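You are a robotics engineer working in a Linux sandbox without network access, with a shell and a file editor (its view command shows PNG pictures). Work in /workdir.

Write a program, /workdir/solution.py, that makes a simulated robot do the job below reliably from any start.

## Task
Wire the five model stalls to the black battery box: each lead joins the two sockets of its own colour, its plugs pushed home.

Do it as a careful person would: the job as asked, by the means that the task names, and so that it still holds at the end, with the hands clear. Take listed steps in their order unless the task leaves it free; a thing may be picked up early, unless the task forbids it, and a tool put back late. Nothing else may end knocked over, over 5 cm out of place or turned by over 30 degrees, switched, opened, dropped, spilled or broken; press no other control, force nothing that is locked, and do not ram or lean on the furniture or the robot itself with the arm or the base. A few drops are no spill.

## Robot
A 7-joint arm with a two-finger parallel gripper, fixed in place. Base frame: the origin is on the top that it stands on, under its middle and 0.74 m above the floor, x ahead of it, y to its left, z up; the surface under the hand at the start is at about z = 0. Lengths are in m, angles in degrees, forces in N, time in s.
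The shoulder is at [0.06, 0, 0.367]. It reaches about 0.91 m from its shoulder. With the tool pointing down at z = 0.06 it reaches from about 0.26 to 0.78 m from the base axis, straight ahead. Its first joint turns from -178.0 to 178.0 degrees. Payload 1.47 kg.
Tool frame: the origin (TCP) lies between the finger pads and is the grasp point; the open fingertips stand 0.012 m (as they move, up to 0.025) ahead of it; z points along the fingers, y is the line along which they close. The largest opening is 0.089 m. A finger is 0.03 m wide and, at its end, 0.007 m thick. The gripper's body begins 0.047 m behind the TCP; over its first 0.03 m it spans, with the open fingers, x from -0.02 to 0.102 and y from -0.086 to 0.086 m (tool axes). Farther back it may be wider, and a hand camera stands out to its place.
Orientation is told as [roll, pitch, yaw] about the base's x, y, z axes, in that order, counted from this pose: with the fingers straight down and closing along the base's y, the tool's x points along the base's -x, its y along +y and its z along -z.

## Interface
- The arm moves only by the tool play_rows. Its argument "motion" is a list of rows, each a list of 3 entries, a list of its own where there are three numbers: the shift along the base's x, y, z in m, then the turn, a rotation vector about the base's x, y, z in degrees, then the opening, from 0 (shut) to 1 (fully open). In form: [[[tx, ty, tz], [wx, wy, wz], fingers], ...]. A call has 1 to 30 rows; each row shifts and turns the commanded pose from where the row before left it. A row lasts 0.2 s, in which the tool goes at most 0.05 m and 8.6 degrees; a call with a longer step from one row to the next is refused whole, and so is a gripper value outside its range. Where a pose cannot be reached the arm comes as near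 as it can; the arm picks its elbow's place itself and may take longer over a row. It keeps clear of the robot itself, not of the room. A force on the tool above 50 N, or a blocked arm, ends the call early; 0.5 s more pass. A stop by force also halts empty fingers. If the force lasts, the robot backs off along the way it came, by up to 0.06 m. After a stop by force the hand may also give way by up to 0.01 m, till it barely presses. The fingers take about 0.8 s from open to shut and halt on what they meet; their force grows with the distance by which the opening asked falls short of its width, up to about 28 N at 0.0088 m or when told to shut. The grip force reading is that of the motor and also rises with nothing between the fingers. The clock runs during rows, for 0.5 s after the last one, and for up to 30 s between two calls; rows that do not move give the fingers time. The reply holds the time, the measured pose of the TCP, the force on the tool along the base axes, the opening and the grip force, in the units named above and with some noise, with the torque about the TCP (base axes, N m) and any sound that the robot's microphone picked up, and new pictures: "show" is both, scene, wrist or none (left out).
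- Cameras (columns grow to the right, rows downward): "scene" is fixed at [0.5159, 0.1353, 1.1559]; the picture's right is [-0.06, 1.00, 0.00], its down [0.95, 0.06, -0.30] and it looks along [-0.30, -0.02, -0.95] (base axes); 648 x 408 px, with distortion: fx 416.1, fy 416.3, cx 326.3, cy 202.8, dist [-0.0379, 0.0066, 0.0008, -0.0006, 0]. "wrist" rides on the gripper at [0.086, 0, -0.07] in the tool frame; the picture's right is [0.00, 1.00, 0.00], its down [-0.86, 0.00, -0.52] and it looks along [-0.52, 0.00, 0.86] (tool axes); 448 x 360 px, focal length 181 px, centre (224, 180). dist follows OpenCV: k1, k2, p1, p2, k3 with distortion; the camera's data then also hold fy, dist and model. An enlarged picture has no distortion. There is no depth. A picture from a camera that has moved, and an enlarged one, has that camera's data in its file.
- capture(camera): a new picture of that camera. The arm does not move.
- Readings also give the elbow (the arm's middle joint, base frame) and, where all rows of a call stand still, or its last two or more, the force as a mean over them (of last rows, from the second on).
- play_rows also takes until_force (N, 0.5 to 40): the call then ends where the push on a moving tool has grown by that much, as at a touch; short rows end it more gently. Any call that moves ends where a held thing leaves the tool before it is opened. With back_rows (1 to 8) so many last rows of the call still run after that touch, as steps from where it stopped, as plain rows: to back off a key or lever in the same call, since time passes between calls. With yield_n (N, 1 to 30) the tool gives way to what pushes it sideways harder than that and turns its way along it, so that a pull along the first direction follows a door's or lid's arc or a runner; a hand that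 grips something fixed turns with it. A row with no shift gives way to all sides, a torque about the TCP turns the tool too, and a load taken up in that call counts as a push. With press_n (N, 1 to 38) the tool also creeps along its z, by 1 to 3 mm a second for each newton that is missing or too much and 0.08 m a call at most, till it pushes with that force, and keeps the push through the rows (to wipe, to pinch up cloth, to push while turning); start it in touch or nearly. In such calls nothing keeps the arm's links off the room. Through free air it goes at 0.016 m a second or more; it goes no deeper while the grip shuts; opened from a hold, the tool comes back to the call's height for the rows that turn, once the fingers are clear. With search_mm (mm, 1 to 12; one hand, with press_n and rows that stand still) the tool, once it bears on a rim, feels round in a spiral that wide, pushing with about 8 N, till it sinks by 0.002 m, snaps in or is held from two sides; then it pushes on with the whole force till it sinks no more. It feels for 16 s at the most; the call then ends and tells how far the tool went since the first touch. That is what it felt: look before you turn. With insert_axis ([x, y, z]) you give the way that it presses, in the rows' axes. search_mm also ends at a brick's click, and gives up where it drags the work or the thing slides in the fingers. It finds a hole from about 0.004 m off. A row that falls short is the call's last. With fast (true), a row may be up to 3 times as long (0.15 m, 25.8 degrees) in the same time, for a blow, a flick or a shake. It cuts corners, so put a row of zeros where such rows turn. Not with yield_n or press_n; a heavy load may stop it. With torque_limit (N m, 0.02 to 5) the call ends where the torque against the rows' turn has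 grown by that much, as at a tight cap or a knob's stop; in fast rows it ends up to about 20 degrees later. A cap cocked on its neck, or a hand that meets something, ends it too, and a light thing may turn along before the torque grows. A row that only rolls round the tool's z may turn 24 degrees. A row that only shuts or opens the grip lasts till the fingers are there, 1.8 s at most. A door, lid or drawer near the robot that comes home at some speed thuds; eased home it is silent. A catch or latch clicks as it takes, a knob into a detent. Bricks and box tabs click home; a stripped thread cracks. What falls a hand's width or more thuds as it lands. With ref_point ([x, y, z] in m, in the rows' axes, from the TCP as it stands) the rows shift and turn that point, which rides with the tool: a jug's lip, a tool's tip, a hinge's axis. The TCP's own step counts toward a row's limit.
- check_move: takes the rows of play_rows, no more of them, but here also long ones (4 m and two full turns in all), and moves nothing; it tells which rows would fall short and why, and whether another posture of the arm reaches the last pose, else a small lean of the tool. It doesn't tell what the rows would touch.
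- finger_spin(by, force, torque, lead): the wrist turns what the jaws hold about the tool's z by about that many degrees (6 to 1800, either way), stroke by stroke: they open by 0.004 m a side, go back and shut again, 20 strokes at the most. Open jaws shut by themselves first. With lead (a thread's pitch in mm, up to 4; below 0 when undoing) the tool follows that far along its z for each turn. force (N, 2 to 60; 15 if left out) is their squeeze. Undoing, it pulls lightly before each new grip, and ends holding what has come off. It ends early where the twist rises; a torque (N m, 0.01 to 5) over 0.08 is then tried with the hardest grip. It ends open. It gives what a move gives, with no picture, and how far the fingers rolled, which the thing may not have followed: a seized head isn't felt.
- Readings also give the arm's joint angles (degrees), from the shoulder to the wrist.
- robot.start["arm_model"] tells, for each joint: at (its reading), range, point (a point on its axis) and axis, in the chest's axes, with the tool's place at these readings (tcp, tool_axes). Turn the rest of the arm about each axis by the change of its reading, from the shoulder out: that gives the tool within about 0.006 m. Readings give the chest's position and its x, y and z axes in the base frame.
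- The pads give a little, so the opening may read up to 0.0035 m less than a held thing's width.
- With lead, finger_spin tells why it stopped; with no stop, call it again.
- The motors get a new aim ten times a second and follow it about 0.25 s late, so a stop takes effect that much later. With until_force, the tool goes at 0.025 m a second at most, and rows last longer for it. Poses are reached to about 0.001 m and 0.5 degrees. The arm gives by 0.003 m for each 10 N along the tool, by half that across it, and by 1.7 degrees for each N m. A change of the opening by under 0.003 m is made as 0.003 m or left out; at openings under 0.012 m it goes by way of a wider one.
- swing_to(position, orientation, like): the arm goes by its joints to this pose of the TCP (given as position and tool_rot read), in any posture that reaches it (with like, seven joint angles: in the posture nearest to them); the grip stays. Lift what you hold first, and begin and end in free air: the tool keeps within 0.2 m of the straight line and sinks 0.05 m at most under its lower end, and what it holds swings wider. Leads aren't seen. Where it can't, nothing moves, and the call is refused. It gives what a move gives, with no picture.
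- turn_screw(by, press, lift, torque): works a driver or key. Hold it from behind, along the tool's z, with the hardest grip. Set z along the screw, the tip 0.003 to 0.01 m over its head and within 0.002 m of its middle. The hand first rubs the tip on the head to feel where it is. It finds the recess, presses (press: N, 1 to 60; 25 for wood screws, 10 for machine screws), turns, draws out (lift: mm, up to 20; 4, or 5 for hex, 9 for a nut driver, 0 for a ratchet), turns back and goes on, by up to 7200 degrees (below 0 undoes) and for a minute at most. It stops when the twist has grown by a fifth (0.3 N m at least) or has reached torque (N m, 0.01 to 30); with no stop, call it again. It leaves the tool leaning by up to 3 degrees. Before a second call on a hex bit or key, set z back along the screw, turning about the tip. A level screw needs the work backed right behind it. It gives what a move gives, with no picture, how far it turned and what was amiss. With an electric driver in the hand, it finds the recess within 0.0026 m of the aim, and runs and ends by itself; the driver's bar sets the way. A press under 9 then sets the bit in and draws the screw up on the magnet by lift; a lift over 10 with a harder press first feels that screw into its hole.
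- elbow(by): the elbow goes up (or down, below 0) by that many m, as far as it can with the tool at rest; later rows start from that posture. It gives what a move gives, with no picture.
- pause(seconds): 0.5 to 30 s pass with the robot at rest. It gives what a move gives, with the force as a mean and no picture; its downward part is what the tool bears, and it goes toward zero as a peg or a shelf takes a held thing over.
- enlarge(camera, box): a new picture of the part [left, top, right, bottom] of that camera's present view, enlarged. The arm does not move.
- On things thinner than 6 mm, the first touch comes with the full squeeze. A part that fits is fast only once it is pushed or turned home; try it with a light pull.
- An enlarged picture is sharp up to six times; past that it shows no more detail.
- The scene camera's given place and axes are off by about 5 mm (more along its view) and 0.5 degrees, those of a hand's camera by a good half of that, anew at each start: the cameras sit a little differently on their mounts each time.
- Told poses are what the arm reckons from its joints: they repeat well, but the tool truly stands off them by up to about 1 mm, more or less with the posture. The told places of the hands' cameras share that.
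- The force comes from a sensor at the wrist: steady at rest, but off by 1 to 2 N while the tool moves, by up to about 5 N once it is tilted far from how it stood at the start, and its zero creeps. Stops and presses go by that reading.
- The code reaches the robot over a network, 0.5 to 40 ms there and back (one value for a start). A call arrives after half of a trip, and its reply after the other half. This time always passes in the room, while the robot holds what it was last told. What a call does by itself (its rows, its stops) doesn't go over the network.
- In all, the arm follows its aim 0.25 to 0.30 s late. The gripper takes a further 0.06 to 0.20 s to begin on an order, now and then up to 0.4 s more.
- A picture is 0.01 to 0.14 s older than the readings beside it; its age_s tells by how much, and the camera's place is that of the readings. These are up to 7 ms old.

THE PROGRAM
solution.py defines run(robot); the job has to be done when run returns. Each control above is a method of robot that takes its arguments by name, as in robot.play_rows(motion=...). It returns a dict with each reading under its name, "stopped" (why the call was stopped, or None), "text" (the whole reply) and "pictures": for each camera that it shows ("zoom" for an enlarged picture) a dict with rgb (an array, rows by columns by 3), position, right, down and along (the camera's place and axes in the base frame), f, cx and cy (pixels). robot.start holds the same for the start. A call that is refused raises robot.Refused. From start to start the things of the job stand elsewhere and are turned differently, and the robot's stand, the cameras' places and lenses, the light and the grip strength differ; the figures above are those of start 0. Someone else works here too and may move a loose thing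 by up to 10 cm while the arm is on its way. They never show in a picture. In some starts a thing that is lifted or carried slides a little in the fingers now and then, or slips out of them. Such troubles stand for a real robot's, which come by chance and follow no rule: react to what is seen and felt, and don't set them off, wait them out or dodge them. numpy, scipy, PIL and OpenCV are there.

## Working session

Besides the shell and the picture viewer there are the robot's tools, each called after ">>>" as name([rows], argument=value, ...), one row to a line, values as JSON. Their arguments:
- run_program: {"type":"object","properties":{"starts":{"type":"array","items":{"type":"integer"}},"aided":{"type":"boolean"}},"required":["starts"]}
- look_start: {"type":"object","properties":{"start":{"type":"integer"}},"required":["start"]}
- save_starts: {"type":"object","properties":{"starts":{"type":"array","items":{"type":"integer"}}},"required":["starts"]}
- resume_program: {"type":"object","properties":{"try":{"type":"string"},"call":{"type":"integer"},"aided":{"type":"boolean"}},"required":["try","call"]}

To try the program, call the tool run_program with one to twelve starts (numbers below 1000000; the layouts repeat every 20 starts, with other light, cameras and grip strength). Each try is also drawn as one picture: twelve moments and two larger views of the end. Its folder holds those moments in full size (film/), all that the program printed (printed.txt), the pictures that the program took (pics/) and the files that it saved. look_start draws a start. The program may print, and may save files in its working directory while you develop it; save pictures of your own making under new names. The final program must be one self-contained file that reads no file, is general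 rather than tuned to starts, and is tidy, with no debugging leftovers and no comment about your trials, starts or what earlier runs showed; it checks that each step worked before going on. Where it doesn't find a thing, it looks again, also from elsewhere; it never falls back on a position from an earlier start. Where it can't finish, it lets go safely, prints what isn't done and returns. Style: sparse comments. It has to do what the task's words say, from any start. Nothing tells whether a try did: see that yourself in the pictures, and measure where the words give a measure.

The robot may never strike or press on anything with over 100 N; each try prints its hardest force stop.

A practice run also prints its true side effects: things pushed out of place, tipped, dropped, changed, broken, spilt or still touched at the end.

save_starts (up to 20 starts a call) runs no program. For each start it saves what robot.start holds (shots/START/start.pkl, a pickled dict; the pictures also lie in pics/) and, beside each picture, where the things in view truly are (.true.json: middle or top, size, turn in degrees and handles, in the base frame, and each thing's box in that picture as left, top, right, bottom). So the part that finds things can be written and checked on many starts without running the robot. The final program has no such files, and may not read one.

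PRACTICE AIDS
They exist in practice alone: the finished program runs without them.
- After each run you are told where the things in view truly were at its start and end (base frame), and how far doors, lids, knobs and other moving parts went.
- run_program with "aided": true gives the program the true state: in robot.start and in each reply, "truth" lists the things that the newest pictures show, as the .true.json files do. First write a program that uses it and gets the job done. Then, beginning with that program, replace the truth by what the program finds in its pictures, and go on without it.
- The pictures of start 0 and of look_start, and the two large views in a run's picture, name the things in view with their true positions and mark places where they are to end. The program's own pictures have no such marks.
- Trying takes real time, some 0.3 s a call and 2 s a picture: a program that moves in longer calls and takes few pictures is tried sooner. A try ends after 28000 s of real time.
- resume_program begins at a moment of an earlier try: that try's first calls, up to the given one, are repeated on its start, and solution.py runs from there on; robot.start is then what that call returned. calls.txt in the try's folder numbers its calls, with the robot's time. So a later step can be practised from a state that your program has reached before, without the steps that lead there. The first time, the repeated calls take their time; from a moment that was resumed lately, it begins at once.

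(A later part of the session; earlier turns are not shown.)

```bash
cd /workdir && cat src/see.py src/plug.py src/dev.py; cat rep.py tr.py sh.py
```

```text
COLOURS = ("white", "red", "yellow", "green", "blue")
LENS = np.array([0.086, 0.0, -0.07])


def ramp(x, zero, one):
    return np.clip((x - zero) / (one - zero), 0.0, 1.0)


def corners(x, y, z):
    return np.array([[a, b, c] for a in x for b in y for c in z])


def disc(radius, size=None):
    n = int(np.ceil(size or radius))
    r = np.hypot(*np.mgrid[-n:n + 1, -n:n + 1])
    return np.float32(np.clip(radius + 0.5 - r, 0, 1))


def ring_mean(image, inner, outer):
    kernel = disc(outer) - (disc(inner, outer) if inner else 0)
    return cv2.filter2D(image, -1, kernel / kernel.sum(), borderType=cv2.BORDER_CONSTANT)


def tints_of(rgb, scale):
    """How much each pixel looks like each lead colour, from 0 to 1; `scale` is in pixels per metre."""
    rgb = cv2.GaussianBlur(np.float32(rgb) / 255, (0, 0), 0.6)
    red, green, blue = cv2.split(rgb)
    hue, sat, val = cv2.split(cv2.cvtColor(rgb, cv2.COLOR_RGB2HSV))
    hue = (hue + 60) % 360 - 60
    lit = ramp(val * sat, 0.06, 0.12)
    # Overexposed wood turns yellow and then white, but unlike a plug's highlight it does so over a wide area.
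    clipped = ramp(green, 0.94, 0.98)
    glare = ramp(cv2.blur(clipped, (int(0.07 * scale) + 1,) * 2), 0.18, 0.28)
    pale = ramp(red, 0.96, 0.99) * ramp(blue - 0.6 * green, 0, 0.06)
    yellow = lit * ramp(hue + 30 * (sat - 0.4), 43, 49) * ramp(hue, 85, 72) * ramp(sat, 0.2, 0.3)
    return {
        "white": ramp(sat, 0.27, 0.15) * ramp(val, 0.45, 0.58) * (1 - glare * clipped * ramp(blue, 0.97, 0.92)),
        "red": lit * ramp(hue - 20 * (sat - 0.6), 11, 6) * ramp(hue, -30, -20) * ramp(sat, 0.33, 0.45),
        "yellow": np.maximum(yellow * (1 - pale), clipped * pale * (1 - glare) * ramp(blue, 0.94, 0.9)),
        "green": lit * ramp(hue, 72, 90) * ramp(hue, 152, 142) * ramp(sat, 0.15, 0.25),
        "blue": lit * ramp(hue, 195, 207) * ramp(hue, 255, 242) * ramp(sat, 0.22, 0.36),
    }


def finger_boxes(opening):
    """Boxes (x, y, z ranges in the tool frame) that hold the finger on the +y side."""
    half = opening / 2
    tip = 0.025 - 0.013 * (opening / 0.089) ** 2
    return [((-0.0155, 0.0155), (half, half + 0.0075), (tip - 0.046, tip)),
            ((-0.009, 0.009), (half, half + 0.0145), (tip - 0.046, tip - 0.008)),
            ((-0.013, 0.013), (half, half + 0.026), (tip - 0.06, tip - 0.038)),
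            ((-0.012, 0.012), (half, 0.062 + 0.27 * opening), (tip - 0.09, tip - 0.06))]


class View:
    """A picture of the hand camera, with the camera's place corrected by `mount`."""

    def __init__(self, picture, tcp, tool, opening, mount):
        self.rgb = picture["rgb"]
        self.tcp, self.tool, self.opening = tcp, tool, opening
        self.told_origin = np.array(picture["position"], float)
        self.told_axes = np.column_stack([picture[k] for k in ("right", "down", "along")])
        self.f = picture["f"]
        self.centre = np.array([picture["cx"], picture["cy"]]) - 0.5
        self.set_mount(mount)
        self.clear = self.clear_of_hand()
        self.tints = {c: t * self.clear for c, t in tints_of(self.rgb, self.f / max(self.origin[2], 0.14)).items()}

    def set_mount(self, mount):
        self.origin = self.told_origin + self.told_axes @ mount[:3]
        self.axes = self.told_axes @ Rotation.from_rotvec(mount[3:]).as_matrix()

    def depth(self, points):
        return (points - self.origin) @ self.axes[:, 2]

    def project(self, points):
        d = (points - self.origin) @ self.axes
        return self.centre + self.f * d[..., :2] / np.maximum(d[..., 2:], 0.004)

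    def ray(self, pixel):
        d = (np.asarray(pixel, float) - self.centre) / self.f
        return unit(d @ self.axes[:, :2].T + self.axes[:, 2])

    def on_level(self, pixel, z):
        ray = self.ray(pixel)
        return self.origin + ray * (z - self.origin[2]) / ray[..., 2:]

    def sample(self, image, points):
        pixel = np.float32(self.project(points))
        shape = pixel.shape[:-1]
        pixel = pixel.reshape(1, -1, 2) if len(shape) != 2 else pixel
        return cv2.remap(image, pixel[..., 0], pixel[..., 1], cv2.INTER_LINEAR).reshape(shape + image.shape[2:])

    def clear_of_hand(self):
        clear = np.ones(self.rgb.shape[:2], np.float32)
        boxes = [corners(*b) * [1, s, 1] for b in finger_boxes(self.opening) for s in (-1, 1)]
        for box in boxes + [corners((-0.03, 0.028), (-0.058, 0.058), (-0.075, -0.044))]:
            pixel = np.clip(self.project(self.tcp + box @ self.tool.T), -5000, 5000)
            cv2.fillConvexPoly(clear, cv2.convexHull(np.int32(pixel)), 0.0)
        return clear


def grid(low, high, cell, z):
    x, y = np.meshgrid(np.arange(low[0], high[0], cell), np.arange(low[1], high[1], cell), indexing="ij")
    return np.dstack([x, y, np.full_like(x, z)])


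def plan_view(views, layer, points):
    """Mean of a layer of the views at the points, over the views that show each point."""
    total = sum(v.sample((layer(v).T * v.clear.T).T, points) for v in views)
    seen = sum(v.sample(v.clear, points) for v in views)
    return (total.T / np.maximum(seen, 0.5).T).T


# The model in its own frame: x from the battery box to the stalls, y along the rows.
SLOTS = np.arange(-2, 3)
BOX_HOLES = np.array([[-0.070, 0.052 * k, 0.042] for k in SLOTS])
STALL_HOLES = np.array([[0.010, 0.064 * k, 0.028] for k in SLOTS])
HOLES = np.vstack([BOX_HOLES, STALL_HOLES])
ROOFS = np.array([[0.073, 0.064 * k, 0.075] for k in SLOTS])


def placed(points, pose):
    c, s = np.cos(pose[2]), np.sin(pose[2])
    return points @ np.array([[c, s, 0], [-s, c, 0], [0, 0, 1]]) + [pose[0], pose[1], 0.0]


def unplaced(points, pose):
    return placed(points - [pose[0], pose[1], 0.0], (0.0, 0.0, -pose[2]))


def find_model(views):
    """Rough pose of the model, from its rows of coloured rings, blocks and roofs, and how well it fits."""
    low, high, cell = np.array([-0.05, -0.6]), np.array([0.7, 0.7]), 0.003
    parts = []
    for spots, inner, outer, rim in ((BOX_HOLES, 0.006, 0.012, 0.024), (STALL_HOLES, 0, 0.014, 0.03),
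                                     (ROOFS, 0, 0.025, 0.05)):
        points = grid(low, high, cell, spots[0, 2])
        answers = []
        for colour in COLOURS:
            tint = plan_view(views, lambda v: v.tints[colour], points)
            answers.append(ring_mean(tint, inner / cell, outer / cell)
                           - ring_mean(tint, 1.35 * outer / cell, rim / cell))
        parts.append((spots, np.pad(np.clip(np.max(answers, 0), 0, 0.7), 60)))
    rows, cols = points.shape[:2]
    best = (0.0, None)
    for yaw in np.radians(np.arange(-90, 90, 1.5)):
        score = np.zeros((rows, cols), np.float32)
        for spots, answer in parts:
            for i, j in np.int32(np.round(placed(spots, (0, 0, yaw))[:, :2] / cell)) + 60:
                score += answer[i:i + rows, j:j + cols]
        i, j = np.unravel_index(score.argmax(), score.shape)
        if score[i, j] / 15 > best[0]:
            best = (score[i, j] / 15, np.array([*(low + cell * np.array([i, j])), yaw]))
    return best[1], best[0]


def find_hole(view, place, on_box, reach):
    """The socket's centre, on the level of `place` and within `reach` of it, or None."""
    cell = 0.0004
    span = (0.017 if on_box else 0.009) / cell
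    n = int(np.ceil(span)) + int(reach / cell)
    points = grid((-n, -n), (n + 1, n + 1), 1, 0) * cell + place
    rgb = view.sample(np.float32(view.rgb), points)
    if on_box:
        feature = rgb.max(2)
        pattern = disc(0.012 / cell, span) - disc(0.0063 / cell, span)
    else:
        middle = rgb[n - 25:n + 26, n - 25:n + 26].reshape(-1, 3)
        feature = np.minimum(np.linalg.norm(rgb - np.median(middle, 0), axis=2), 70).astype(np.float32)
        pattern = disc(0.0037 / cell, span)
    match = cv2.matchTemplate(feature, pattern, cv2.TM_CCOEFF_NORMED)
    i, j = np.unravel_index(match.argmax(), match.shape)
    if match[i, j] < 0.6 or not (0 < i < len(match) - 1 and 0 < j < len(match) - 1):
        return None
    fine = [(a - c) / (2 * (a - 2 * b + c) - 1e-9) for a, b, c in (match[i - 1:i + 2, j], match[i, j - 1:j + 2])]
    found = place + cell * np.array([i + fine[0] - len(match) // 2, j + fine[1] - len(match) // 2, 0])
    around = found + span * cell * heading(np.arange(0, 360, 45))
    return found if view.sample(view.clear, around).min() > 0.5 else None


def sight_holes(views, pose, reach, skip=()):
    sights = []
    for view in views:
        for k, place in enumerate(placed(HOLES, pose)):
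            found = None if k in skip else find_hole(view, place, k < 5, reach)
            if found is not None:
                sights.append((view, k, view.project(found)))
    return sights


def misses(sights, holes):
    return np.array([(v.project(holes[k]) - pixel) * v.depth(holes[k]) / v.f for v, k, pixel in sights])


# A plug in its own frame: the origin in the middle of its body, x toward the pin.
Plug = namedtuple("Plug", "centre axis match")
TIP = 0.023
BODY = np.vstack([corners((-a, a), (-b, b), (-c, c)) for a, b, c in
                  ((0.013, 0.0048, 0.0048), (0.0118, 0.006, 0.0048), (0.0118, 0.0048, 0.006))])
RELIEF = np.array([[x, r * np.cos(a), r * np.sin(a)] for x, r in ((-0.012, 0.0036), (-0.029, 0.002))
                   for a in np.radians(np.arange(0, 360, 45))])


def plug_frame(axis):
    across = unit(np.cross(UP, axis) + [1e-9, 0, 0])
    return np.array([axis, across, np.cross(axis, across)])


def outside(pixels, shape):
    """How far each pixel lies outside the convex hull of the shape's pixels."""
    hull = cv2.convexHull(np.float32(shape), returnPoints=False)[:, 0]
    first, second = shape[hull], shape[np.roll(hull, -1)]
    normals = unit((second - first)[:, ::-1] * [1, -1])
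    return (pixels @ normals.T - (normals * first).sum(1)).max(1)


class Patch:
    """Samples of one colour in a view, round the place where a plug is sought."""

    def __init__(self, view, tint, usable, place, span=0.036, n=56):
        self.view = view
        self.scale = view.f / view.depth(place)
        steps = np.linspace(-span, span, n) * self.scale
        pixels = np.float32(np.dstack(np.meshgrid(steps, steps)) + view.project(place))
        smooth = cv2.GaussianBlur(tint, (0, 0), max(0.3, 0.35 * (steps[1] - steps[0])))
        keep = cv2.remap(usable, pixels[..., 0], pixels[..., 1], cv2.INTER_LINEAR) > 0.9
        self.tint = cv2.remap(smooth, pixels[..., 0], pixels[..., 1], cv2.INTER_LINEAR)[keep]
        self.pixels = pixels[keep].astype(float)

    def gap(self, centre, frame):
        return np.minimum(*[outside(self.pixels, self.view.project(centre + part @ frame))
                            for part in (BODY, RELIEF)]) / self.scale

    def misfit(self, centre, frame, blur):
        return ramp(self.gap(centre, frame), blur, -blur) - self.tint

    def match(self, centre, frame):
        """The colour's share inside the outline, less its share just round it."""
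        gap = self.gap(centre, frame)
        inner, rim = self.tint[gap < -0.0006], self.tint[(gap > 0.0012) & (gap < 0.007)]
        return inner.mean() - rim.mean() if len(inner) > 50 and len(rim) > 80 else 0.0


def fit_plug(patches, centre, axis, slack=(0.02, 0.02, 0.02, 1.0, 0.3), blurs=(0.003, 0.0012)):
    """The pose near the given one whose outline fits the patches: centre, axis and match."""
    slack, frame = np.array(slack), plug_frame(axis)

    def pose(x):
        return centre + x[:3], plug_frame(unit(axis + x[3:] @ frame[1:]))

    def residual(x, blur):
        return np.concatenate([p.misfit(*pose(x), blur) for p in patches] + [2 * x / slack])

    x = np.zeros(5)
    for blur in blurs:
        x = least_squares(residual, x, args=(blur,), x_scale=[1, 1, 1, 60, 60], max_nfev=14, ftol=1e-4).x
    centre, frame = pose(x)
    return Plug(centre, frame[0], float(np.mean([p.match(centre, frame) for p in patches])))


def plug_spots(views, tints, around, reach):
    """Places where all the views show a lump of the colour as thick as a plug."""
    cell, levels = 0.002, np.arange(0.006, 0.1, 0.005)
    answers = []
    for z in levels:
        points = grid(around[:2] - reach, around[:2] + reach, cell, z)
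        tint = np.min([v.sample(t, points) for v, t in zip(views, tints)], 0)
        answers.append(ring_mean(tint, 0, 2.2) + 0.5 * ring_mean(tint, 2.2, 5.5)
                       - 1.5 * ring_mean(tint, 8.5, 11.5) - z)
    best = np.max(answers, 0)
    peaks = np.argwhere((best == cv2.dilate(best, np.ones((11, 11)))) & (best > 0.7))
    peaks = sorted(peaks, key=lambda p: -best[p[0], p[1]])[:6]
    return [np.array([*points[i, j, :2], levels[np.argmax([a[i, j] for a in answers])]]) for i, j in peaks]


def find_plugs(views, colour, usable, around, reach):
    """The loose plugs of a colour; `usable` masks out what else has that colour in each view."""
    tints = [v.tints[colour] * u for v, u in zip(views, usable)]
    plugs = []
    for spot in plug_spots(views, tints, around, reach):
        patches = [Patch(v, t, u, spot) for v, t, u in zip(views, tints, usable)]
        axes = heading(np.arange(0.0, 360.0, 20.0))
        axis = min(axes, key=lambda a: sum(np.sum(p.misfit(spot, plug_frame(a), 0.003) ** 2) for p in patches))
        first = fit_plug(patches, spot, axis)
        plug = max(first, fit_plug(patches, first.centre, -first.axis), key=lambda p: p.match)
        if plug.match > 0.55:
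            plugs.append(plug)
    kept = []
    for plug in sorted(plugs, key=lambda p: p.centre[2] - p.match):
        if all(np.linalg.norm(v.project(plug.centre) - v.project(p.centre)) * v.depth(p.centre) / v.f > 0.009
               for p in kept for v in views):
            kept.append(plug)
    return kept


import pickle, time
np.set_printoptions(precision=4, suppress=True, linewidth=220, legacy='1.25') if np.__version__ >= '2' else np.set_printoptions(precision=4, suppress=True, linewidth=220)
TRUTH = {'now': [], 'n': 0, 'call': 0}
def log(*a):
    with open('log.txt', 'a') as f:
        print(*a, file=f)
def true_plugs(colour):
    out = []
    for t in TRUTH['now']:
        if t['name'] == colour + ' plug':
            tilt = np.radians(t['tilt']); ax = -np.cos(tilt) * UP + np.sin(tilt) * heading(t['yaw'] - 90.0)
            out.append((np.array(t['centre']) + 0.001 * ax, ax))
    return out
def plug_error(colour, p):
    T = true_plugs(colour)
    if not T: return ''
    c, ax = min(T, key=lambda t: np.linalg.norm(t[0] - p.centre))
    return f'err{((p.centre - c) * 1000).round(1)}mm {np.degrees(np.arccos(np.clip(abs(ax @ p.axis), -1, 1))):.0f}deg'
def held_log(job, colour, tag):
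    a = job.arm
    job.view(a.tcp + a.axes @ np.array([-0.005, 0, 0.028]), 4.0)
    T = true_plugs(colour)
    if T:
        c, ax = min(T, key=lambda t: np.linalg.norm(t[0] - a.tcp)); ax = ax @ a.axes
        if ax[0] < 0 and ax[2] < 0: c = c - 0.002 * (a.axes @ ax); ax = -ax
        log('  held', tag, ((c - a.tcp) @ a.axes * 1000).round(1), round(np.degrees(np.arctan2(ax[0], ax[2]))), 'world', c.round(4), 'pic', TRUTH['n'] - 1)
def final_log(job):
    T = [t for t in TRUTH['now'] if t['name'].endswith(' plug')]
    out = []
    for c in COLOURS:
        for k in job.sockets[c]:
            h = job.holes()[k]; d = [np.array(t['centre']) - h for t in T if t['name'].startswith(c)]
            d = min(d, key=lambda x: np.linalg.norm(x[:2])) if d else None
            out.append(f"{c}{k}:" + ('?' if d is None else f"{(d[2] - 0.014) * 1000:.0f}" if np.linalg.norm(d[:2]) < 0.005 else 'OUT'))
    log('FINAL', *out, 'cpu', round(time.process_time()))
class Spy:
    def __init__(self, robot):
        self.r = robot; self.start = self.last = robot.start; self.Refused = robot.Refused
    def __getattr__(self, name):
        def call(**kw):
            TRUTH['call'] += 1
            try:
                d = getattr(self.r, name)(**kw)
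            except self.Refused as e:
                log('  #', TRUTH['call'], name, 'REFUSED', str(e)[:200]); raise
            if name == 'check_move':
                if d.get('would fall short'): log('  # check', str(d.get('would fall short'))[:200])
            elif name in ('capture', 'enlarge'):
                pic = dict(list(d['pictures'].values())[0]); TRUTH['now'] = d.get('truth') or []
                e = self.last; pic.update(tcp=np.array(e['position']), R=Rotation.from_euler('xyz', e['tool_rot'], degrees=True).as_matrix() @ TOOL_DOWN, opening=e['opening'], truth=d.get('truth'))
                pickle.dump(pic, open(f"v{TRUTH['n']:03d}.pkl", 'wb')); log('  # pic', TRUTH['n']); TRUTH['n'] += 1
            else:
                self.last = d
                opts = {k: v for k, v in kw.items() if k in ('until_force', 'press_n')}
                log('  #', TRUTH['call'], name[:5], opts or '', d['time'], d['position'], np.round(d['joint angles']).astype(int), d['opening'], d['ft_force'], d.get('heard') or '', (d['stopped'] or '')[:90])
            return d
        return call
import sys,glob,re
for d in sorted(glob.glob(f'runs/{sys.argv[1]}_*'),key=lambda d:int(d.split('start')[1])):
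    L=open(d+'/log.txt').read().splitlines(); out=[]
    for l in L:
        if l.startswith('====='): out.append('|'+l.split()[1][0].upper())
        elif l.startswith('plan '): w=l.split(); out.append(('d' if w[2]=='True' else 's')+w[3].split('.')[0])
        elif l.startswith('search'): out.append('~')
        elif 'held regripped' in l: out.append('rg')
        elif l.startswith('STUCK'): out.append('!'+' '.join(l.split()[-3:]))
        elif l.startswith('NOTE'): out.append('<'+l[5:]+'>')
        elif 'passed its limit' in l and l.startswith('  #'): out.append('FORCE'+re.search(r'at (\d+) N',l).group(1))
        elif l.startswith('FINAL'): out.append('\n     '+l)
    print(d[5:],' '.join(out))
import sys,pickle,glob,numpy as np
r,name=sys.argv[1],sys.argv[2]
last=None
for f in sorted(glob.glob(f'runs/{r}/v*.pkl')):
    t=pickle.load(open(f,'rb')).get('truth') or []
    cur=[(np.round(x['centre'],4).tolist(),x.get('tilt'),x.get('yaw')) for x in t if x['name']==name]
    if cur and cur!=last: print(f[-7:-4],cur); last=cur
import sys,pickle,cv2,numpy as np
r=sys.argv[1]; ims=[]
for k in sys.argv[2:]:
    im=pickle.load(open(f'runs/{r}/v{int(k):03d}.pkl','rb'))['rgb'][...,::-1].copy()
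    cv2.putText(im,k,(4,18),0,.6,(0,255,255),2); ims.append(im)
cols=3 if len(ims)>4 else 2
h,w=ims[0].shape[:2]; M=np.zeros((-(-len(ims)//cols)*h,cols*w,3),np.uint8)
for k,i in enumerate(ims): M[k//cols*h:k//cols*h+h,k%cols*w:k%cols*w+w]=cv2.resize(i,(w,h))
cv2.imwrite('v/a.png',M)
```

View /workdir/start0/pics/000_scene.png

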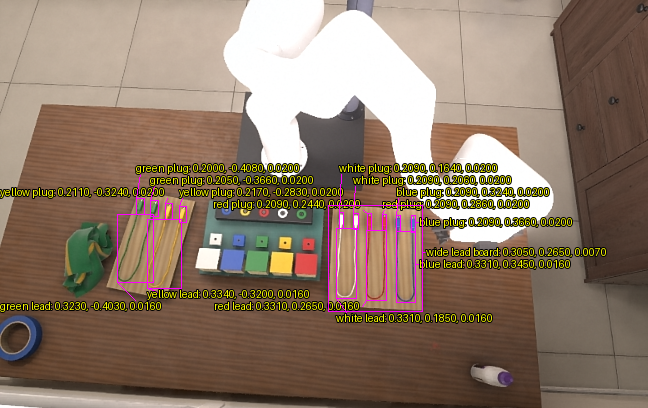

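```bash
cd /workdir && ls runs/ | tail -20; ls runs/014_start0 | head -20; ls runs/014_start0/film; grep -n "" runs/014_start0/log.txt | sed -n 1,150p | cut -c1-220
```

```text
008_start0
009_start0
010_start0
011_start0
011_start12
011_start4
012_start4
013_start4
014_start0
014_start1
014_start10
014_start12
014_start2
014_start3
014_start4
014_start5
014_start6
014_start7
014_start8
014_start9
calls.txt
film
film.png
log.txt
pics
printed.txt
solution.py
v000.pkl
v001.pkl
v002.pkl
v003.pkl
v004.pkl
v005.pkl
v006.pkl
v007.pkl
v008.pkl
v009.pkl
v010.pkl
v011.pkl
v012.pkl
00_0s.png
01_29s.png
02_73s.png
03_99s.png
04_133s.png
05_196s.png
06_245s.png
07_347s.png
08_434s.png
09_538s.png
10_750s.png
11_795s.png
1:  # 1 swing  1.8 [0.3067, 0.1133, 0.3253] [   4  -24    0  142   24   84 -138] 0.0887 [0.9, 0.3, -1.0]  
2:  # pic 0
3:  # 3 swing  3.5 [0.396, 0.2497, 0.3506] [ 23 -25   1 147  50  45 -89] 0.0887 [0.7, 0.9, 0.1]  
4:  # pic 1
5:  # 5 swing  7.8 [0.396, -0.2492, 0.3511] [-23 -25  -1 147 -50  45  88] 0.0887 [-0.9, -0.5, 0.1]  
6:  # pic 2
7:  # 7 swing  9.4 [0.2992, -0.0674, 0.326] [  8 -32   0 147 -24  85 134] 0.0887 [-0.2, -0.7, -0.4]  
8:  # pic 3
9:model [ 0.274 -0.048  0.   ] 0.6981503
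10:  # 9 swing  12.1 [0.2725, -0.0684, 0.2498] [-15 -50  -3 169  -2  61  74] 0.0887 [0.2, 0.1, -0.1]  
11:  # 10 play_  12.8 [0.2724, -0.0684, 0.2498] [-15 -50  -3 169  -2  61  74] 0.0887 [0.2, 0.0, 0.0]  
12:  # pic 4
13:  # 12 swing  17.0 [0.2728, -0.0277, 0.25] [ -6 -53  -1 170  -1  62 -96] 0.0887 [0.2, -0.1, -0.1]  
14:  # 13 play_  17.8 [0.2728, -0.0277, 0.25] [ -6 -53  -1 170  -1  62 -96] 0.0887 [0.2, -0.1, -0.2]  
15:  # pic 5
16:calibrate 35 [-0.0004 -0.0008 -0.0013  0.0013 -0.0032  0.0039  0.2741 -0.0502 -0.0001] [0.2725 0.7182 1.2596]
17:sockets {'white': (3, 5), 'red': (2, 9), 'yellow': (1, 8), 'green': (4, 7), 'blue': (0, 6)}
18:  # 15 swing  19.9 [0.279, 0.262, 0.2703] [  50  -21    1  148    0   53 -145] 0.0887 [0.2, 0.0, -0.2]  
19:  # 16 play_  21.1 [0.2995, 0.1837, 0.2698] [  44  -30   -7  154   -4   55 -154] 0.0887 [0.1, 0.0, -0.1]  
20:  # pic 6
21:  # 18 play_  23.5 [0.259, 0.3375, 0.2704] [  53  -11    6  138    1   52 -136] 0.0887 [0.1, 0.0, 0.0]  
22:  # pic 7
23:plugs white [(array([0.209, 0.163, 0.019]), -180, 0, 0.93, 'err[ 0.5 -0.8 -1.2]mm 0deg'), (array([0.208, 0.205, 0.019]), 180, 0, 0.92, 'err[ 0.5 -0.6 -0.7]mm 1deg')]
24:plugs red [(array([0.208, 0.286, 0.018]), 180, 0, 0.94, 'err[ 0.1 -0.5 -2. ]mm 0deg'), (array([0.208, 0.243, 0.018]), 180, 1, 0.94, 'err[ 0.2 -0.5 -1.8]mm 1deg')]
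25:plugs yellow []
26:plugs green []
27:plugs blue [(array([0.208, 0.366, 0.018]), 179, 0, 0.94, 'err[ 0.2  0.2 -2.5]mm 1deg'), (array([0.208, 0.324, 0.018]), 180, 0, 0.94, 'err[ 0.3 -0.  -2.2]mm 0deg')]
28:  # 20 swing  29.2 [0.331, -0.3257, 0.2701] [-45  -5  -5 132  -1  53 -95] 0.0887 [0.1, 0.1, 0.0]  
29:  # 21 play_  31.2 [0.2735, -0.27, 0.2698] [-49 -20  -2 147  -1  53 -96] 0.0887 [0.2, 0.0, -0.1]  
30:  # pic 8
31:  # 23 play_  32.8 [0.3879, -0.3829, 0.27] [-47  10  -2 114   0  56 -95] 0.0887 [0.3, 0.2, -0.2]  
32:  # pic 9
33:plugs yellow [(array([ 0.211, -0.325,  0.019]), 171, 5, 0.89, 'err[ 0.6 -1.3 -1.2]mm 5deg'), (array([ 0.217, -0.283,  0.019]), 172, 6, 0.89, 'err[ 0.7 -0.6 -0.6]mm 6deg')]
34:plugs green [(array([ 0.204, -0.367,  0.018]), 172, 1, 0.91, 'err[-0.2 -1.4 -2.1]mm 1deg'), (array([ 0.198, -0.409,  0.018]), 173, 1, 0.91, 'err[-1.  -1.2 -2.2]mm 1deg')]
35:===== yellow 32.8
36:  # 25 swing  37.0 [0.246, -0.3131, 0.2698] [-60 -16   0 143   0  53 -44] 0.0887 [0.0, -0.1, -0.1]  
37:  # 26 play_  38.1 [0.2668, -0.2355, 0.2701] [-54 -27   5 152   3  55 -36] 0.0887 [0.1, 0.0, -0.1]  
38:  # pic 10
39:  # 28 play_  40.5 [0.2266, -0.3901, 0.2698] [-60  -5  -7 132   0  53 -52] 0.0887 [-0.1, 0.1, -0.3]  
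40:  # pic 11
41:plugs yellow [(array([ 0.217, -0.283,  0.021]), 172, 1, 0.83, 'err[ 0.9 -0.3  0.9]mm 1deg'), (array([ 0.211, -0.325,  0.021]), 172, 1, 0.81, 'err[ 1.5 -0.7  1. ]mm 1deg')]
42:grasp 30.0 172 60 -0.0006 0.0
43:carries 1 [(-65, 122, 2.5, 0.0), (-10, 177, 2.5, 0.0)]
44:carries 1 [(20, -152, 2.2, 0.0), (25, -147, 2.2, 0.0)]
45:grasp 36.0 172 54 -0.0007 0.0
46:carries 1 [(-55, 132, 2.8, 0.0), (-50, 137, 2.9, 0.0)]
47:carries 1 [(45, -127, 2.2, 0.0), (50, -122, 2.3, 0.0)]
48:grasp 42.0 172 48 -0.0007 0.0
49:carries 1 [(-50, 137, 3.2, 0.0), (-85, 102, 3.2, 0.0)]
50:grasp 48.0 172 42 -0.0008 0.0
51:carries 1 [(-95, 92, 3.3, 0.0), (-75, 112, 3.4, 0.0)]
52:grasp 54.0 172 36 -0.0009 0.0
53:direct 2.6225767307994134
54:plan 1 True 30.0 [-37.  50.  -2. 108. -26.  78. 167.]
55:  # 30 swing  47.8 [0.2366, -0.2859, 0.2499] [-33  22  -6 113 -26 100 157] 0.0887 [0.8, -0.2, -1.7]  
56:  # 31 play_  49.4 [0.2365, -0.2857, 0.0994] [-35  41  -5 112 -25  83 164] 0.026 [0.7, 0.1, -1.5]  
57:  # pic 12
58:sight [-0.8  0.   0. ] 0 0.97 err[ 0.2 -0.2  0. ]mm 1deg
59:  # 33 play_  50.8 [0.2345, -0.285, 0.0469] [-35  49  -5 109 -24  78 165] 0.026 [0.7, 0.0, -1.6]  
60:  # 34 play_ {'until_force': 3} 52.7 [0.235, -0.2862, 0.0395] [-35  50  -6 108 -24  77 165] 0.026 [0.4, 0.0, -0.5]  stopped in row 6: the force on the tool changed by as much as was asked; the commanded pos
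61:  # 35 play_  53.4 [0.235, -0.2863, 0.0406] [-35  50  -6 108 -24  77 165] 0.026 [0.4, 0.0, -1.5]  
62:touch True [-0.2 -0.7  0.6]
63:  # 36 play_  54.8 [0.2349, -0.2863, 0.0406] [-35  50  -6 109 -24  77 165] 0.012 [0.4, 0.0, -1.6]  
64:  # pic 13
65:  held gripped [-7.7 -0.3 27.7] 30 world [ 0.215  -0.2839  0.02  ] pic 13
66:carries 1 [(-65, 122, 2.4, 0.0), (-15, 172, 2.5, 0.0)]
67:  # 39 play_  61.5 [0.2386, -0.1481, 0.19] [-12 -31 -39 164 -12  53  49] 0.012 [0.6, 0.3, -0.7]  
68:  # 40 play_  63.5 [0.2139, -0.1205, 0.1898] [ -2 -22 -48 158  -6  66  26] 0.012 [0.8, 0.4, -0.8]  
69:  # pic 14
70:track [0, 1, 2, 3, 4, 6, 7, 8, 9] 9 [0.1705 0.1499 0.078 ]
71:  # pic 15
72:  held high [-7.9  0.3 27.4] 31 world [ 0.205 -0.102  0.17 ] pic 15
73:  # 43 play_  64.5 [0.2136, -0.1203, 0.1342] [  5  -8 -53 160   4  53  15] 0.012 [0.9, 0.6, -0.5]  
74:  # pic 16
75:track [0, 1, 2, 3, 4, 6, 7, 8, 9] 9 [ 0.3505  0.1909 -0.4733]
76:  # 45 play_  66.0 [0.2142, -0.12, 0.0909] [  7   9 -50 159  24  47  -1] 0.012 [0.8, 0.4, -0.5]  
77:  # pic 17
78:  held prepush [-7.3 -0.1 27.1] 31 world [ 0.206 -0.102  0.071] pic 17
79:  # 47 play_ {'until_force': 6} 68.0 [0.2135, -0.1199, 0.0817] [  5  13 -48 158  28  46  -4] 0.012 [1.0, 0.9, -2.9]  stopped in row 7: the force on the tool changed by as much as was asked; the commanded pos
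80:contact [ 0.5 -0.  -2.5] 
81:  # 48 play_ {'until_force': 16} 70.3 [0.2136, -0.1203, 0.0795] [  5  14 -47 158  29  46  -5] 0.012 [0.6, 1.3, 2.4]  stopped in row 9: the force on the tool changed by as much as was asked; the commanded pos
82:push 16 [ 0.6 -0.4 -4.7] 
83:  # 49 play_ {'until_force': 26} 73.4 [0.2138, -0.1202, 0.075] [  4  15 -45 157  31  46  -7] 0.012 [0.2, 1.0, 0.6] snap stopped in row 13: the force on the tool changed by as much as was asked; the commanded po
84:push 26 [ 0.8 -0.3 -9.2] snap
85:  # 50 play_ {'until_force': 28} 75.6 [0.2137, -0.1202, 0.075] [  4  15 -45 157  31  46  -7] 0.012 [0.4, 1.1, 0.3]  stopped in row 8: the force on the tool changed by as much as was asked; the commanded pos
86:push 28 [ 0.7 -0.3 -9.2] snap
87:  # pic 18
88:  held pushed [-7.3  0.3 27.5] 30 world [ 0.205 -0.102  0.055] pic 18
89:  # 52 play_  76.6 [0.2137, -0.1201, 0.075] [  4  15 -46 158  31  45  -6] 0.0199 [0.6, 0.6, -0.6]  
90:  # 53 play_  78.1 [0.214, -0.1204, 0.2496] [ -4 -33 -43 153  -8  80  32] 0.0199 [0.8, 0.5, -0.8]  
91:===== yellow 78.1
92:  # 54 swing  80.0 [0.2353, -0.3494, 0.2697] [-60 -11  -3 138  -1  52 -18] 0.0199 [0.2, 0.1, -0.2]  
93:  # 55 play_  81.2 [0.2919, -0.2917, 0.2698] [-54 -15   3 142   1  52  -7] 0.0887 [0.1, -0.1, -0.3]  
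94:  # pic 19
95:  # 57 play_  82.8 [0.1786, -0.4055, 0.27] [-63  -5 -11 132  -1  53 -28] 0.0887 [0.0, 0.0, -0.2]  
96:  # pic 20
97:plugs yellow [(array([ 0.282, -0.283,  0.016]), -151, -6, 0.92, 'err[ 0.1  2.4 -3.8]mm 7deg')]
98:grasp 30.0 -151 60 0.0485 1.944
99:grasp 36.0 -151 54 0.0366 1.278
100:grasp 42.0 -151 48 0.0251 0.57
101:grasp 48.0 -151 42 0.0141 0.166
102:grasp 54.0 -151 36 0.0036 0.025
103:direct 7.0
104:grasp 75.0 -151 15 -0.0012 0.0
105:grasp 75.0 -151 15 -0.0012 0.0
106:plan 8 False 75.0 [-47.  24.  -3. 144. -42.  20. 142.]
107:  # 59 swing  86.8 [0.2797, -0.2847, 0.2499] [-54 -12   9 143 -16  54 116] 0.0887 [0.1, -0.2, -0.4]  
108:  # 60 play_  88.4 [0.2804, -0.2841, 0.1019] [-54  12   6 147 -34  30 134] 0.0256 [0.3, -0.5, -0.5]  
109:  # pic 21
110:sight [ 0.7 -1.6  0. ] 3 0.96 err[0.7 0.7 0. ]mm 0deg
111:  # 62 play_  90.0 [0.2803, -0.2864, 0.0486] [-50  22   0 144 -45  22 142] 0.0256 [0.0, -0.2, -0.5]  
112:  # 63 play_ {'until_force': 3} 91.9 [0.2805, -0.2864, 0.0422] [-50  24  -1 144 -46  21 143] 0.0256 [0.1, 0.2, 0.1]  stopped in row 6: the force on the tool changed by as much as was asked; the commanded pos
113:  # 64 play_  92.6 [0.2801, -0.2864, 0.0432] [-50  24   0 144 -46  21 142] 0.0256 [0.0, -0.1, -0.6]  
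114:touch True [-0.5 -0.2  0.9]
115:  # 65 play_  93.8 [0.2801, -0.2863, 0.0431] [-50  24   0 144 -46  21 142] 0.012 [0.0, -0.2, -0.5]  
116:  # pic 22
117:  held gripped [-8.1 -0.4 21.7] 75 world [ 0.2821 -0.2855  0.02  ] pic 22
118:shifts 30.0 [(array([ 0.105, -0.352,  0.006]), -126, -15, 21, 4.1)]
119:  # 68 play_  99.2 [0.102, -0.3545, 0.0376] [-60  28 -29 143 -96  -3 138] 0.012 [0.3, 0.0, -0.4]  
120:  # 69 play_ {'until_force': 2.5} 101.0 [0.1024, -0.3545, 0.029] [ -64   30  -24  141 -103   -2  146] 0.012 [0.1, 0.1, -0.2]  stopped in row 7: the force on the tool changed by as much as was asked; the commanded pos
121:  # 70 play_  101.8 [0.1025, -0.3543, 0.029] [ -64   30  -24  141 -103   -2  146] 0.012 [0.3, 0.1, 0.0]  
122:  # 71 play_  103.1 [0.102, -0.3541, 0.03] [ -64   30  -25  141 -103   -2  145] 0.0131 [-0.2, -0.3, -0.5]  
123:  # 72 play_  105.9 [0.1141, -0.3389, 0.0278] [-100   51   40  150 -120   92  175] 0.0127 [-0.4, -1.1, -0.8]  
124:  # pic 23
125:  held tilted [-13.8  -0.5  16. ] 22 world [ 0.1104 -0.3448  0.0079] pic 23
126:  # pic 24
127:sight [6.2 8.4 5.5] -3 0.76 err[0.4 1.3 3.6]mm 8deg
128:  # pic 25
129:sight [5.2 7.3 0. ] -3 0.79 err[ 0.4  0.3 -1.8]mm 8deg
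130:  # 76 play_  107.4 [0.12, -0.331, 0.0283] [-102   52   43  151 -120   94  175] 0.016 [-5.3, -4.4, 2.6]  
131:  # 77 play_ {'until_force': 3} 108.5 [0.1204, -0.3299, 0.0285] [-102   52   43  152 -120   94  175] 0.016 [-2.1, -1.4, 2.0]  stopped in row 3: the force on the tool changed by as much as was asked; the commanded pos
132:  # 78 play_  109.2 [0.1203, -0.3298, 0.0293] [-102   52   43  152 -120   94  175] 0.016 [-3.9, -3.1, 3.0]  
133:touch True [-1.2 -0.6  3.4]
134:  # 79 play_  110.8 [0.1205, -0.329, 0.0296] [-101   52   43  152 -120   95  175] 0.012 [-2.7, -2.1, 2.1]  stopped in row 1: the force on the tool passed its limit at 58 N (the readings are from af
135:  # pic 26
136:  held regripped [-7.5  0.2 25.8] 33 world [ 0.1094 -0.3438  0.0101] pic 26
137:carries 8 [(-95, 31, 2.4, 0.1), (-100, 26, 2.6, 0.0)]
138:  # 82 play_  117.3 [0.2822, -0.0091, 0.1903] [-146   75  100  168  -48   66  107] 0.012 [0.6, 0.6, -0.3]  
139:  # pic 27
140:  # pic 28
141:  held high [-8.4 -0.2 25.9] 34 world [0.284  0.0109 0.172 ] pic 28
142:  # 85 play_  118.6 [0.2818, -0.0089, 0.121] [-140   77   79  167  -69   61  110] 0.012 [0.7, 0.5, -0.3]  
143:  # pic 29
144:  # 87 play_  119.8 [0.2824, -0.0094, 0.0986] [-138   76   73  166  -74   58  110] 0.012 [0.8, 0.9, 0.4]  stopped in row 3: the force on the tool passed its limit at 61 N (the readings are from af
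145:STUCK the hand was stopped over the socket
146:  # 88 play_  120.7 [0.2818, -0.009, 0.0992] [-138   76   73  166  -74   58  110] 0.0196 [-0.8, 1.0, 2.2]  
147:  # 89 play_  122.3 [0.2821, -0.0091, 0.2505] [-144   85  113  164  -40   78  114] 0.0199 [0.5, 0.7, -0.5]  
148:===== yellow 122.3
149:  # 90 swing  126.0 [0.0807, -0.3277, 0.2702] [-86 -24   0 150   0  54 139] 0.0199 [-0.1, 0.3, -0.5]  
150:  # 91 play_  128.0 [0.0246, -0.3839, 0.2698] [-89 -12  -6 140  -1  52 131] 0.0887 [-0.1, 0.1, -0.4]  
```

```bash
cd /workdir && for s in 0 1 2 3 4 5 6 7 8 9 10 12; do echo "== $s: $(grep -m1 calibrate runs/014_start$s/log.txt | sed 's/.*\[\(.*\)\] \[.*/\1/' | awk '{print $7,$8,$9}')"; python3 - <<EOF
import pickle,glob,numpy as np
last=None;out=[]
for f in sorted(glob.glob('runs/014_start$s/v*.pkl')):
    t=pickle.load(open(f,'rb')).get('truth') or []
    for x in t:
        if x['name']=='model stall street':
            c=np.array(x['centre'][:2]+[x['yaw']/1000*3])
            if last is None or np.abs(c-last).max()>0.004: out.append(f"{f[-7:-4]}:{c[0]:.3f},{c[1]:.3f},{x['yaw']}"); last=c
print(' '.join(out[:7]))
EOF
done
```

```text
== 0: 0.2741 -0.0502 -0.0001
000:0.275,-0.050,-90.0 027:0.223,-0.073,-110.0
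== 1: 0.2608 0.1041 0.0403
000:0.262,0.104,-88.0 056:0.242,0.099,-83.0
== 2: 0.234 0.1025 0.0082
000:0.235,0.102,-90.0 055:0.241,0.108,-92.0
== 3: 0.277 -0.0072 0.0284
000:0.277,-0.006,-88.0 026:0.224,-0.051,-121.0
== 4: 0.3325 0.0482 0.0172
000:0.332,0.048,-89.0
== 5: 0.2883 -0.0005 0.0329
000:0.289,-0.001,-88.0 074:0.285,-0.001,-87.0 134:0.256,-0.153,-96.0 185:0.260,-0.160,-96.0
== 6: 0.268 -0.0532 -0.0254
000:0.267,-0.053,-91.0 026:0.222,-0.071,-108.0
== 7: 0.265 0.086 -0.0033
000:0.265,0.087,-90.0 051:0.338,0.162,-54.0
== 8: 0.2894 -0.0088 -0.0068
000:0.289,-0.010,-90.0 054:0.285,0.007,-91.0
== 9: 0.2831 0.0568 -0.0136
000:0.282,0.056,-91.0 132:0.280,0.052,-91.0
== 10: 0.2674 0.059 0.0035
000:0.267,0.059,-90.0 055:0.227,0.137,-96.0 102:0.227,0.133,-97.0 105:0.229,0.129,-97.0
== 12: 0.2323 0.0892 0.0274
000:0.233,0.089,-88.0 058:0.219,-0.039,-101.0 130:0.218,-0.046,-101.0
```

```bash
cd /workdir && for s in 0 1 2 3 4 5 6 7 8 9 10 12; do echo "== $s"; grep -v "^  #" runs/014_start$s/log.txt | grep -E "^(=====|plugs)" | awk '/=====/{c=$2; n[c]++; k=n[c]; next} (k==2 && $2==c && !(d[c]++)){print $2, $0}' | sed "s/plugs [a-z]* //; s/array//g; s/'err[^']*'//g" | cut -c1-90; done
```

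```text
== 0
yellow [(([ 0.282, -0.283,  0.016]), -151, -6, 0.92, )]
green [(([ 0.339, -0.19 ,  0.007]), -102, 0, 0.87, )]
white [(([0.12 , 0.408, 0.008]), 102, -6, 0.91, )]
red [(([0.013, 0.5  , 0.004]), -158, 0, 0.84, )]
blue [(([0.19 , 0.349, 0.029]), 3, 51, 0.64, )]
== 1
yellow [(([ 0.305, -0.119,  0.026]), -139, -13, 0.95, )]
green [(([ 0.21 , -0.177,  0.021]), -110, 4, 0.96, )]
white [(([0.25 , 0.278, 0.007]), -14, 0, 0.93, )]
red [(([0.499, 0.341, 0.007]), 158, 2, 0.95, ), (([0.535, 0.255, 0.012]), -72, -19, 0.96, 
blue [(([0.315, 0.288, 0.02 ]), 106, 2, 0.95, )]
== 2
yellow [(([ 0.175, -0.127, -0.   ]), -100, -7, 0.73, )]
green [(([ 0.218, -0.185,  0.019]), -122, -1, 0.93, ), (([ 0.209, -0.383,  0.02 ]), 82, -1
white []
red [(([0.189, 0.32 , 0.017]), 134, -12, 0.87, ), (([0.417, 0.3  , 0.008]), -162, 7, 0.73,
blue [(([0.242, 0.369, 0.025]), 96, -12, 0.89, )]
== 3
yellow [(([ 0.338, -0.241,  0.021]), -123, -3, 0.93, )]
green [(([ 0.363, -0.14 ,  0.006]), -100, -3, 0.89, )]
white [(([0.06 , 0.462, 0.008]), -122, -2, 0.88, )]
red [(([0.198, 0.297, 0.019]), -177, 2, 0.93, ), (([0.364, 0.009, 0.081]), -137, 11, 0.66,
blue [(([0.332, 0.155, 0.005]), 116, -5, 0.89, )]
== 4
yellow [(([ 0.23 , -0.18 ,  0.017]), -131, -2, 0.91, )]
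green [(([ 0.262, -0.185,  0.02 ]), -110, 3, 0.94, )]
white [(([0.22 , 0.26 , 0.022]), 125, -7, 0.91, )]
red [(([0.238, 0.298, 0.019]), 117, -10, 0.93, )]
blue [(([0.301, 0.213, 0.021]), 118, -17, 0.92, )]
== 5
yellow [(([ 0.224, -0.239,  0.018]), -109, -4, 0.8, )]
green [(([ 0.269, -0.249,  0.023]), -114, -19, 0.94, )]
white [(([0.277, 0.219, 0.018]), 160, -4, 0.91, )]
red [(([0.434, 0.435, 0.013]), -7, -24, 0.91, )]
blue [(([0.249, 0.223, 0.019]), 86, -1, 0.95, )]
== 6
yellow [(([ 0.266, -0.287,  0.021]), -152, -1, 0.94, )]
green [(([ 0.346, -0.189,  0.01 ]), -99, 1, 0.89, )]
white [(([0.075, 0.456, 0.009]), -160, -4, 0.91, ), (([0.247, 0.416, 0.02 ]), -7, 19, 0.57
red [(([0.216, 0.289, 0.017]), -174, -7, 0.88, ), (([0.222, 0.248, 0.018]), 6, 24, 0.83, )
blue []
== 7
yellow [(([ 0.362, -0.125,  0.021]), -89, -3, 0.95, )]
green [(([ 0.213, -0.198,  0.02 ]), -108, 0, 0.93, ), (([ 0.251, -0.38 ,  0.027]), 68, -12
white [(([0.252, 0.361, 0.021]), 108, 1, 0.88, ), (([0.376, 0.316, 0.022]), 70, 42, 0.82, 
red [(([-0.049,  0.367,  0.007]), -145, -2, 0.92, )]
blue []
== 8
yellow [(([ 0.215, -0.243,  0.02 ]), -113, -5, 0.84, )]
green [(([ 0.229, -0.25 ,  0.021]), -107, 3, 0.94, ), (([ 0.259, -0.491,  0.009]), 74, -16
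white [(([0.389, 0.202, 0.008]), 146, 7, 0.93, ), (([0.483, 0.157, 0.014]), -58, -13, 0.88
red [(([0.016, 0.474, 0.011]), 152, -19, 0.9, ), (([ 0.103,  0.385, -0.003]), -79, -11, 0.
blue [(([0.317, 0.245, 0.02 ]), 87, 0, 0.95, ), (([0.388, 0.231, 0.021]), -55, -3, 0.85, )
== 9
yellow []
green [(([ 0.229, -0.225,  0.019]), -111, 3, 0.94, )]
white []
red [(([0.238, 0.284, 0.02 ]), 101, -5, 0.93, )]
blue [(([0.243, 0.292, 0.02 ]), 76, -4, 0.95, )]
== 10
yellow [(([ 0.369, -0.146,  0.019]), -88, -1, 0.97, )]
green [(([ 0.242, -0.234,  0.02 ]), -83, 4, 0.93, ), (([ 0.259, -0.442,  0.009]), 77, -14,
white [(([0.204, 0.37 , 0.02 ]), 174, 4, 0.93, ), (([0.2  , 0.329, 0.02 ]), 173, 3, 0.93, 
red [(([0.212, 0.448, 0.019]), 174, -2, 0.88, ), (([0.208, 0.406, 0.019]), 174, -1, 0.86, 
blue []
== 12
yellow [(([ 0.149, -0.173,  0.02 ]), -108, -4, 0.81, )]
green [(([ 0.206, -0.184,  0.021]), -130, -2, 0.93, ), (([ 0.208, -0.385,  0.018]), 84, -5
white [(([0.277, 0.316, 0.024]), 135, -8, 0.94, )]
red [(([-0.043,  0.56 ,  0.004]), -170, 18, 0.65, )]
blue [(([0.335, 0.352, 0.021]), -68, 0, 0.93, ), (([0.282, 0.221, 0.012]), -73, -8, 0.92, 
```

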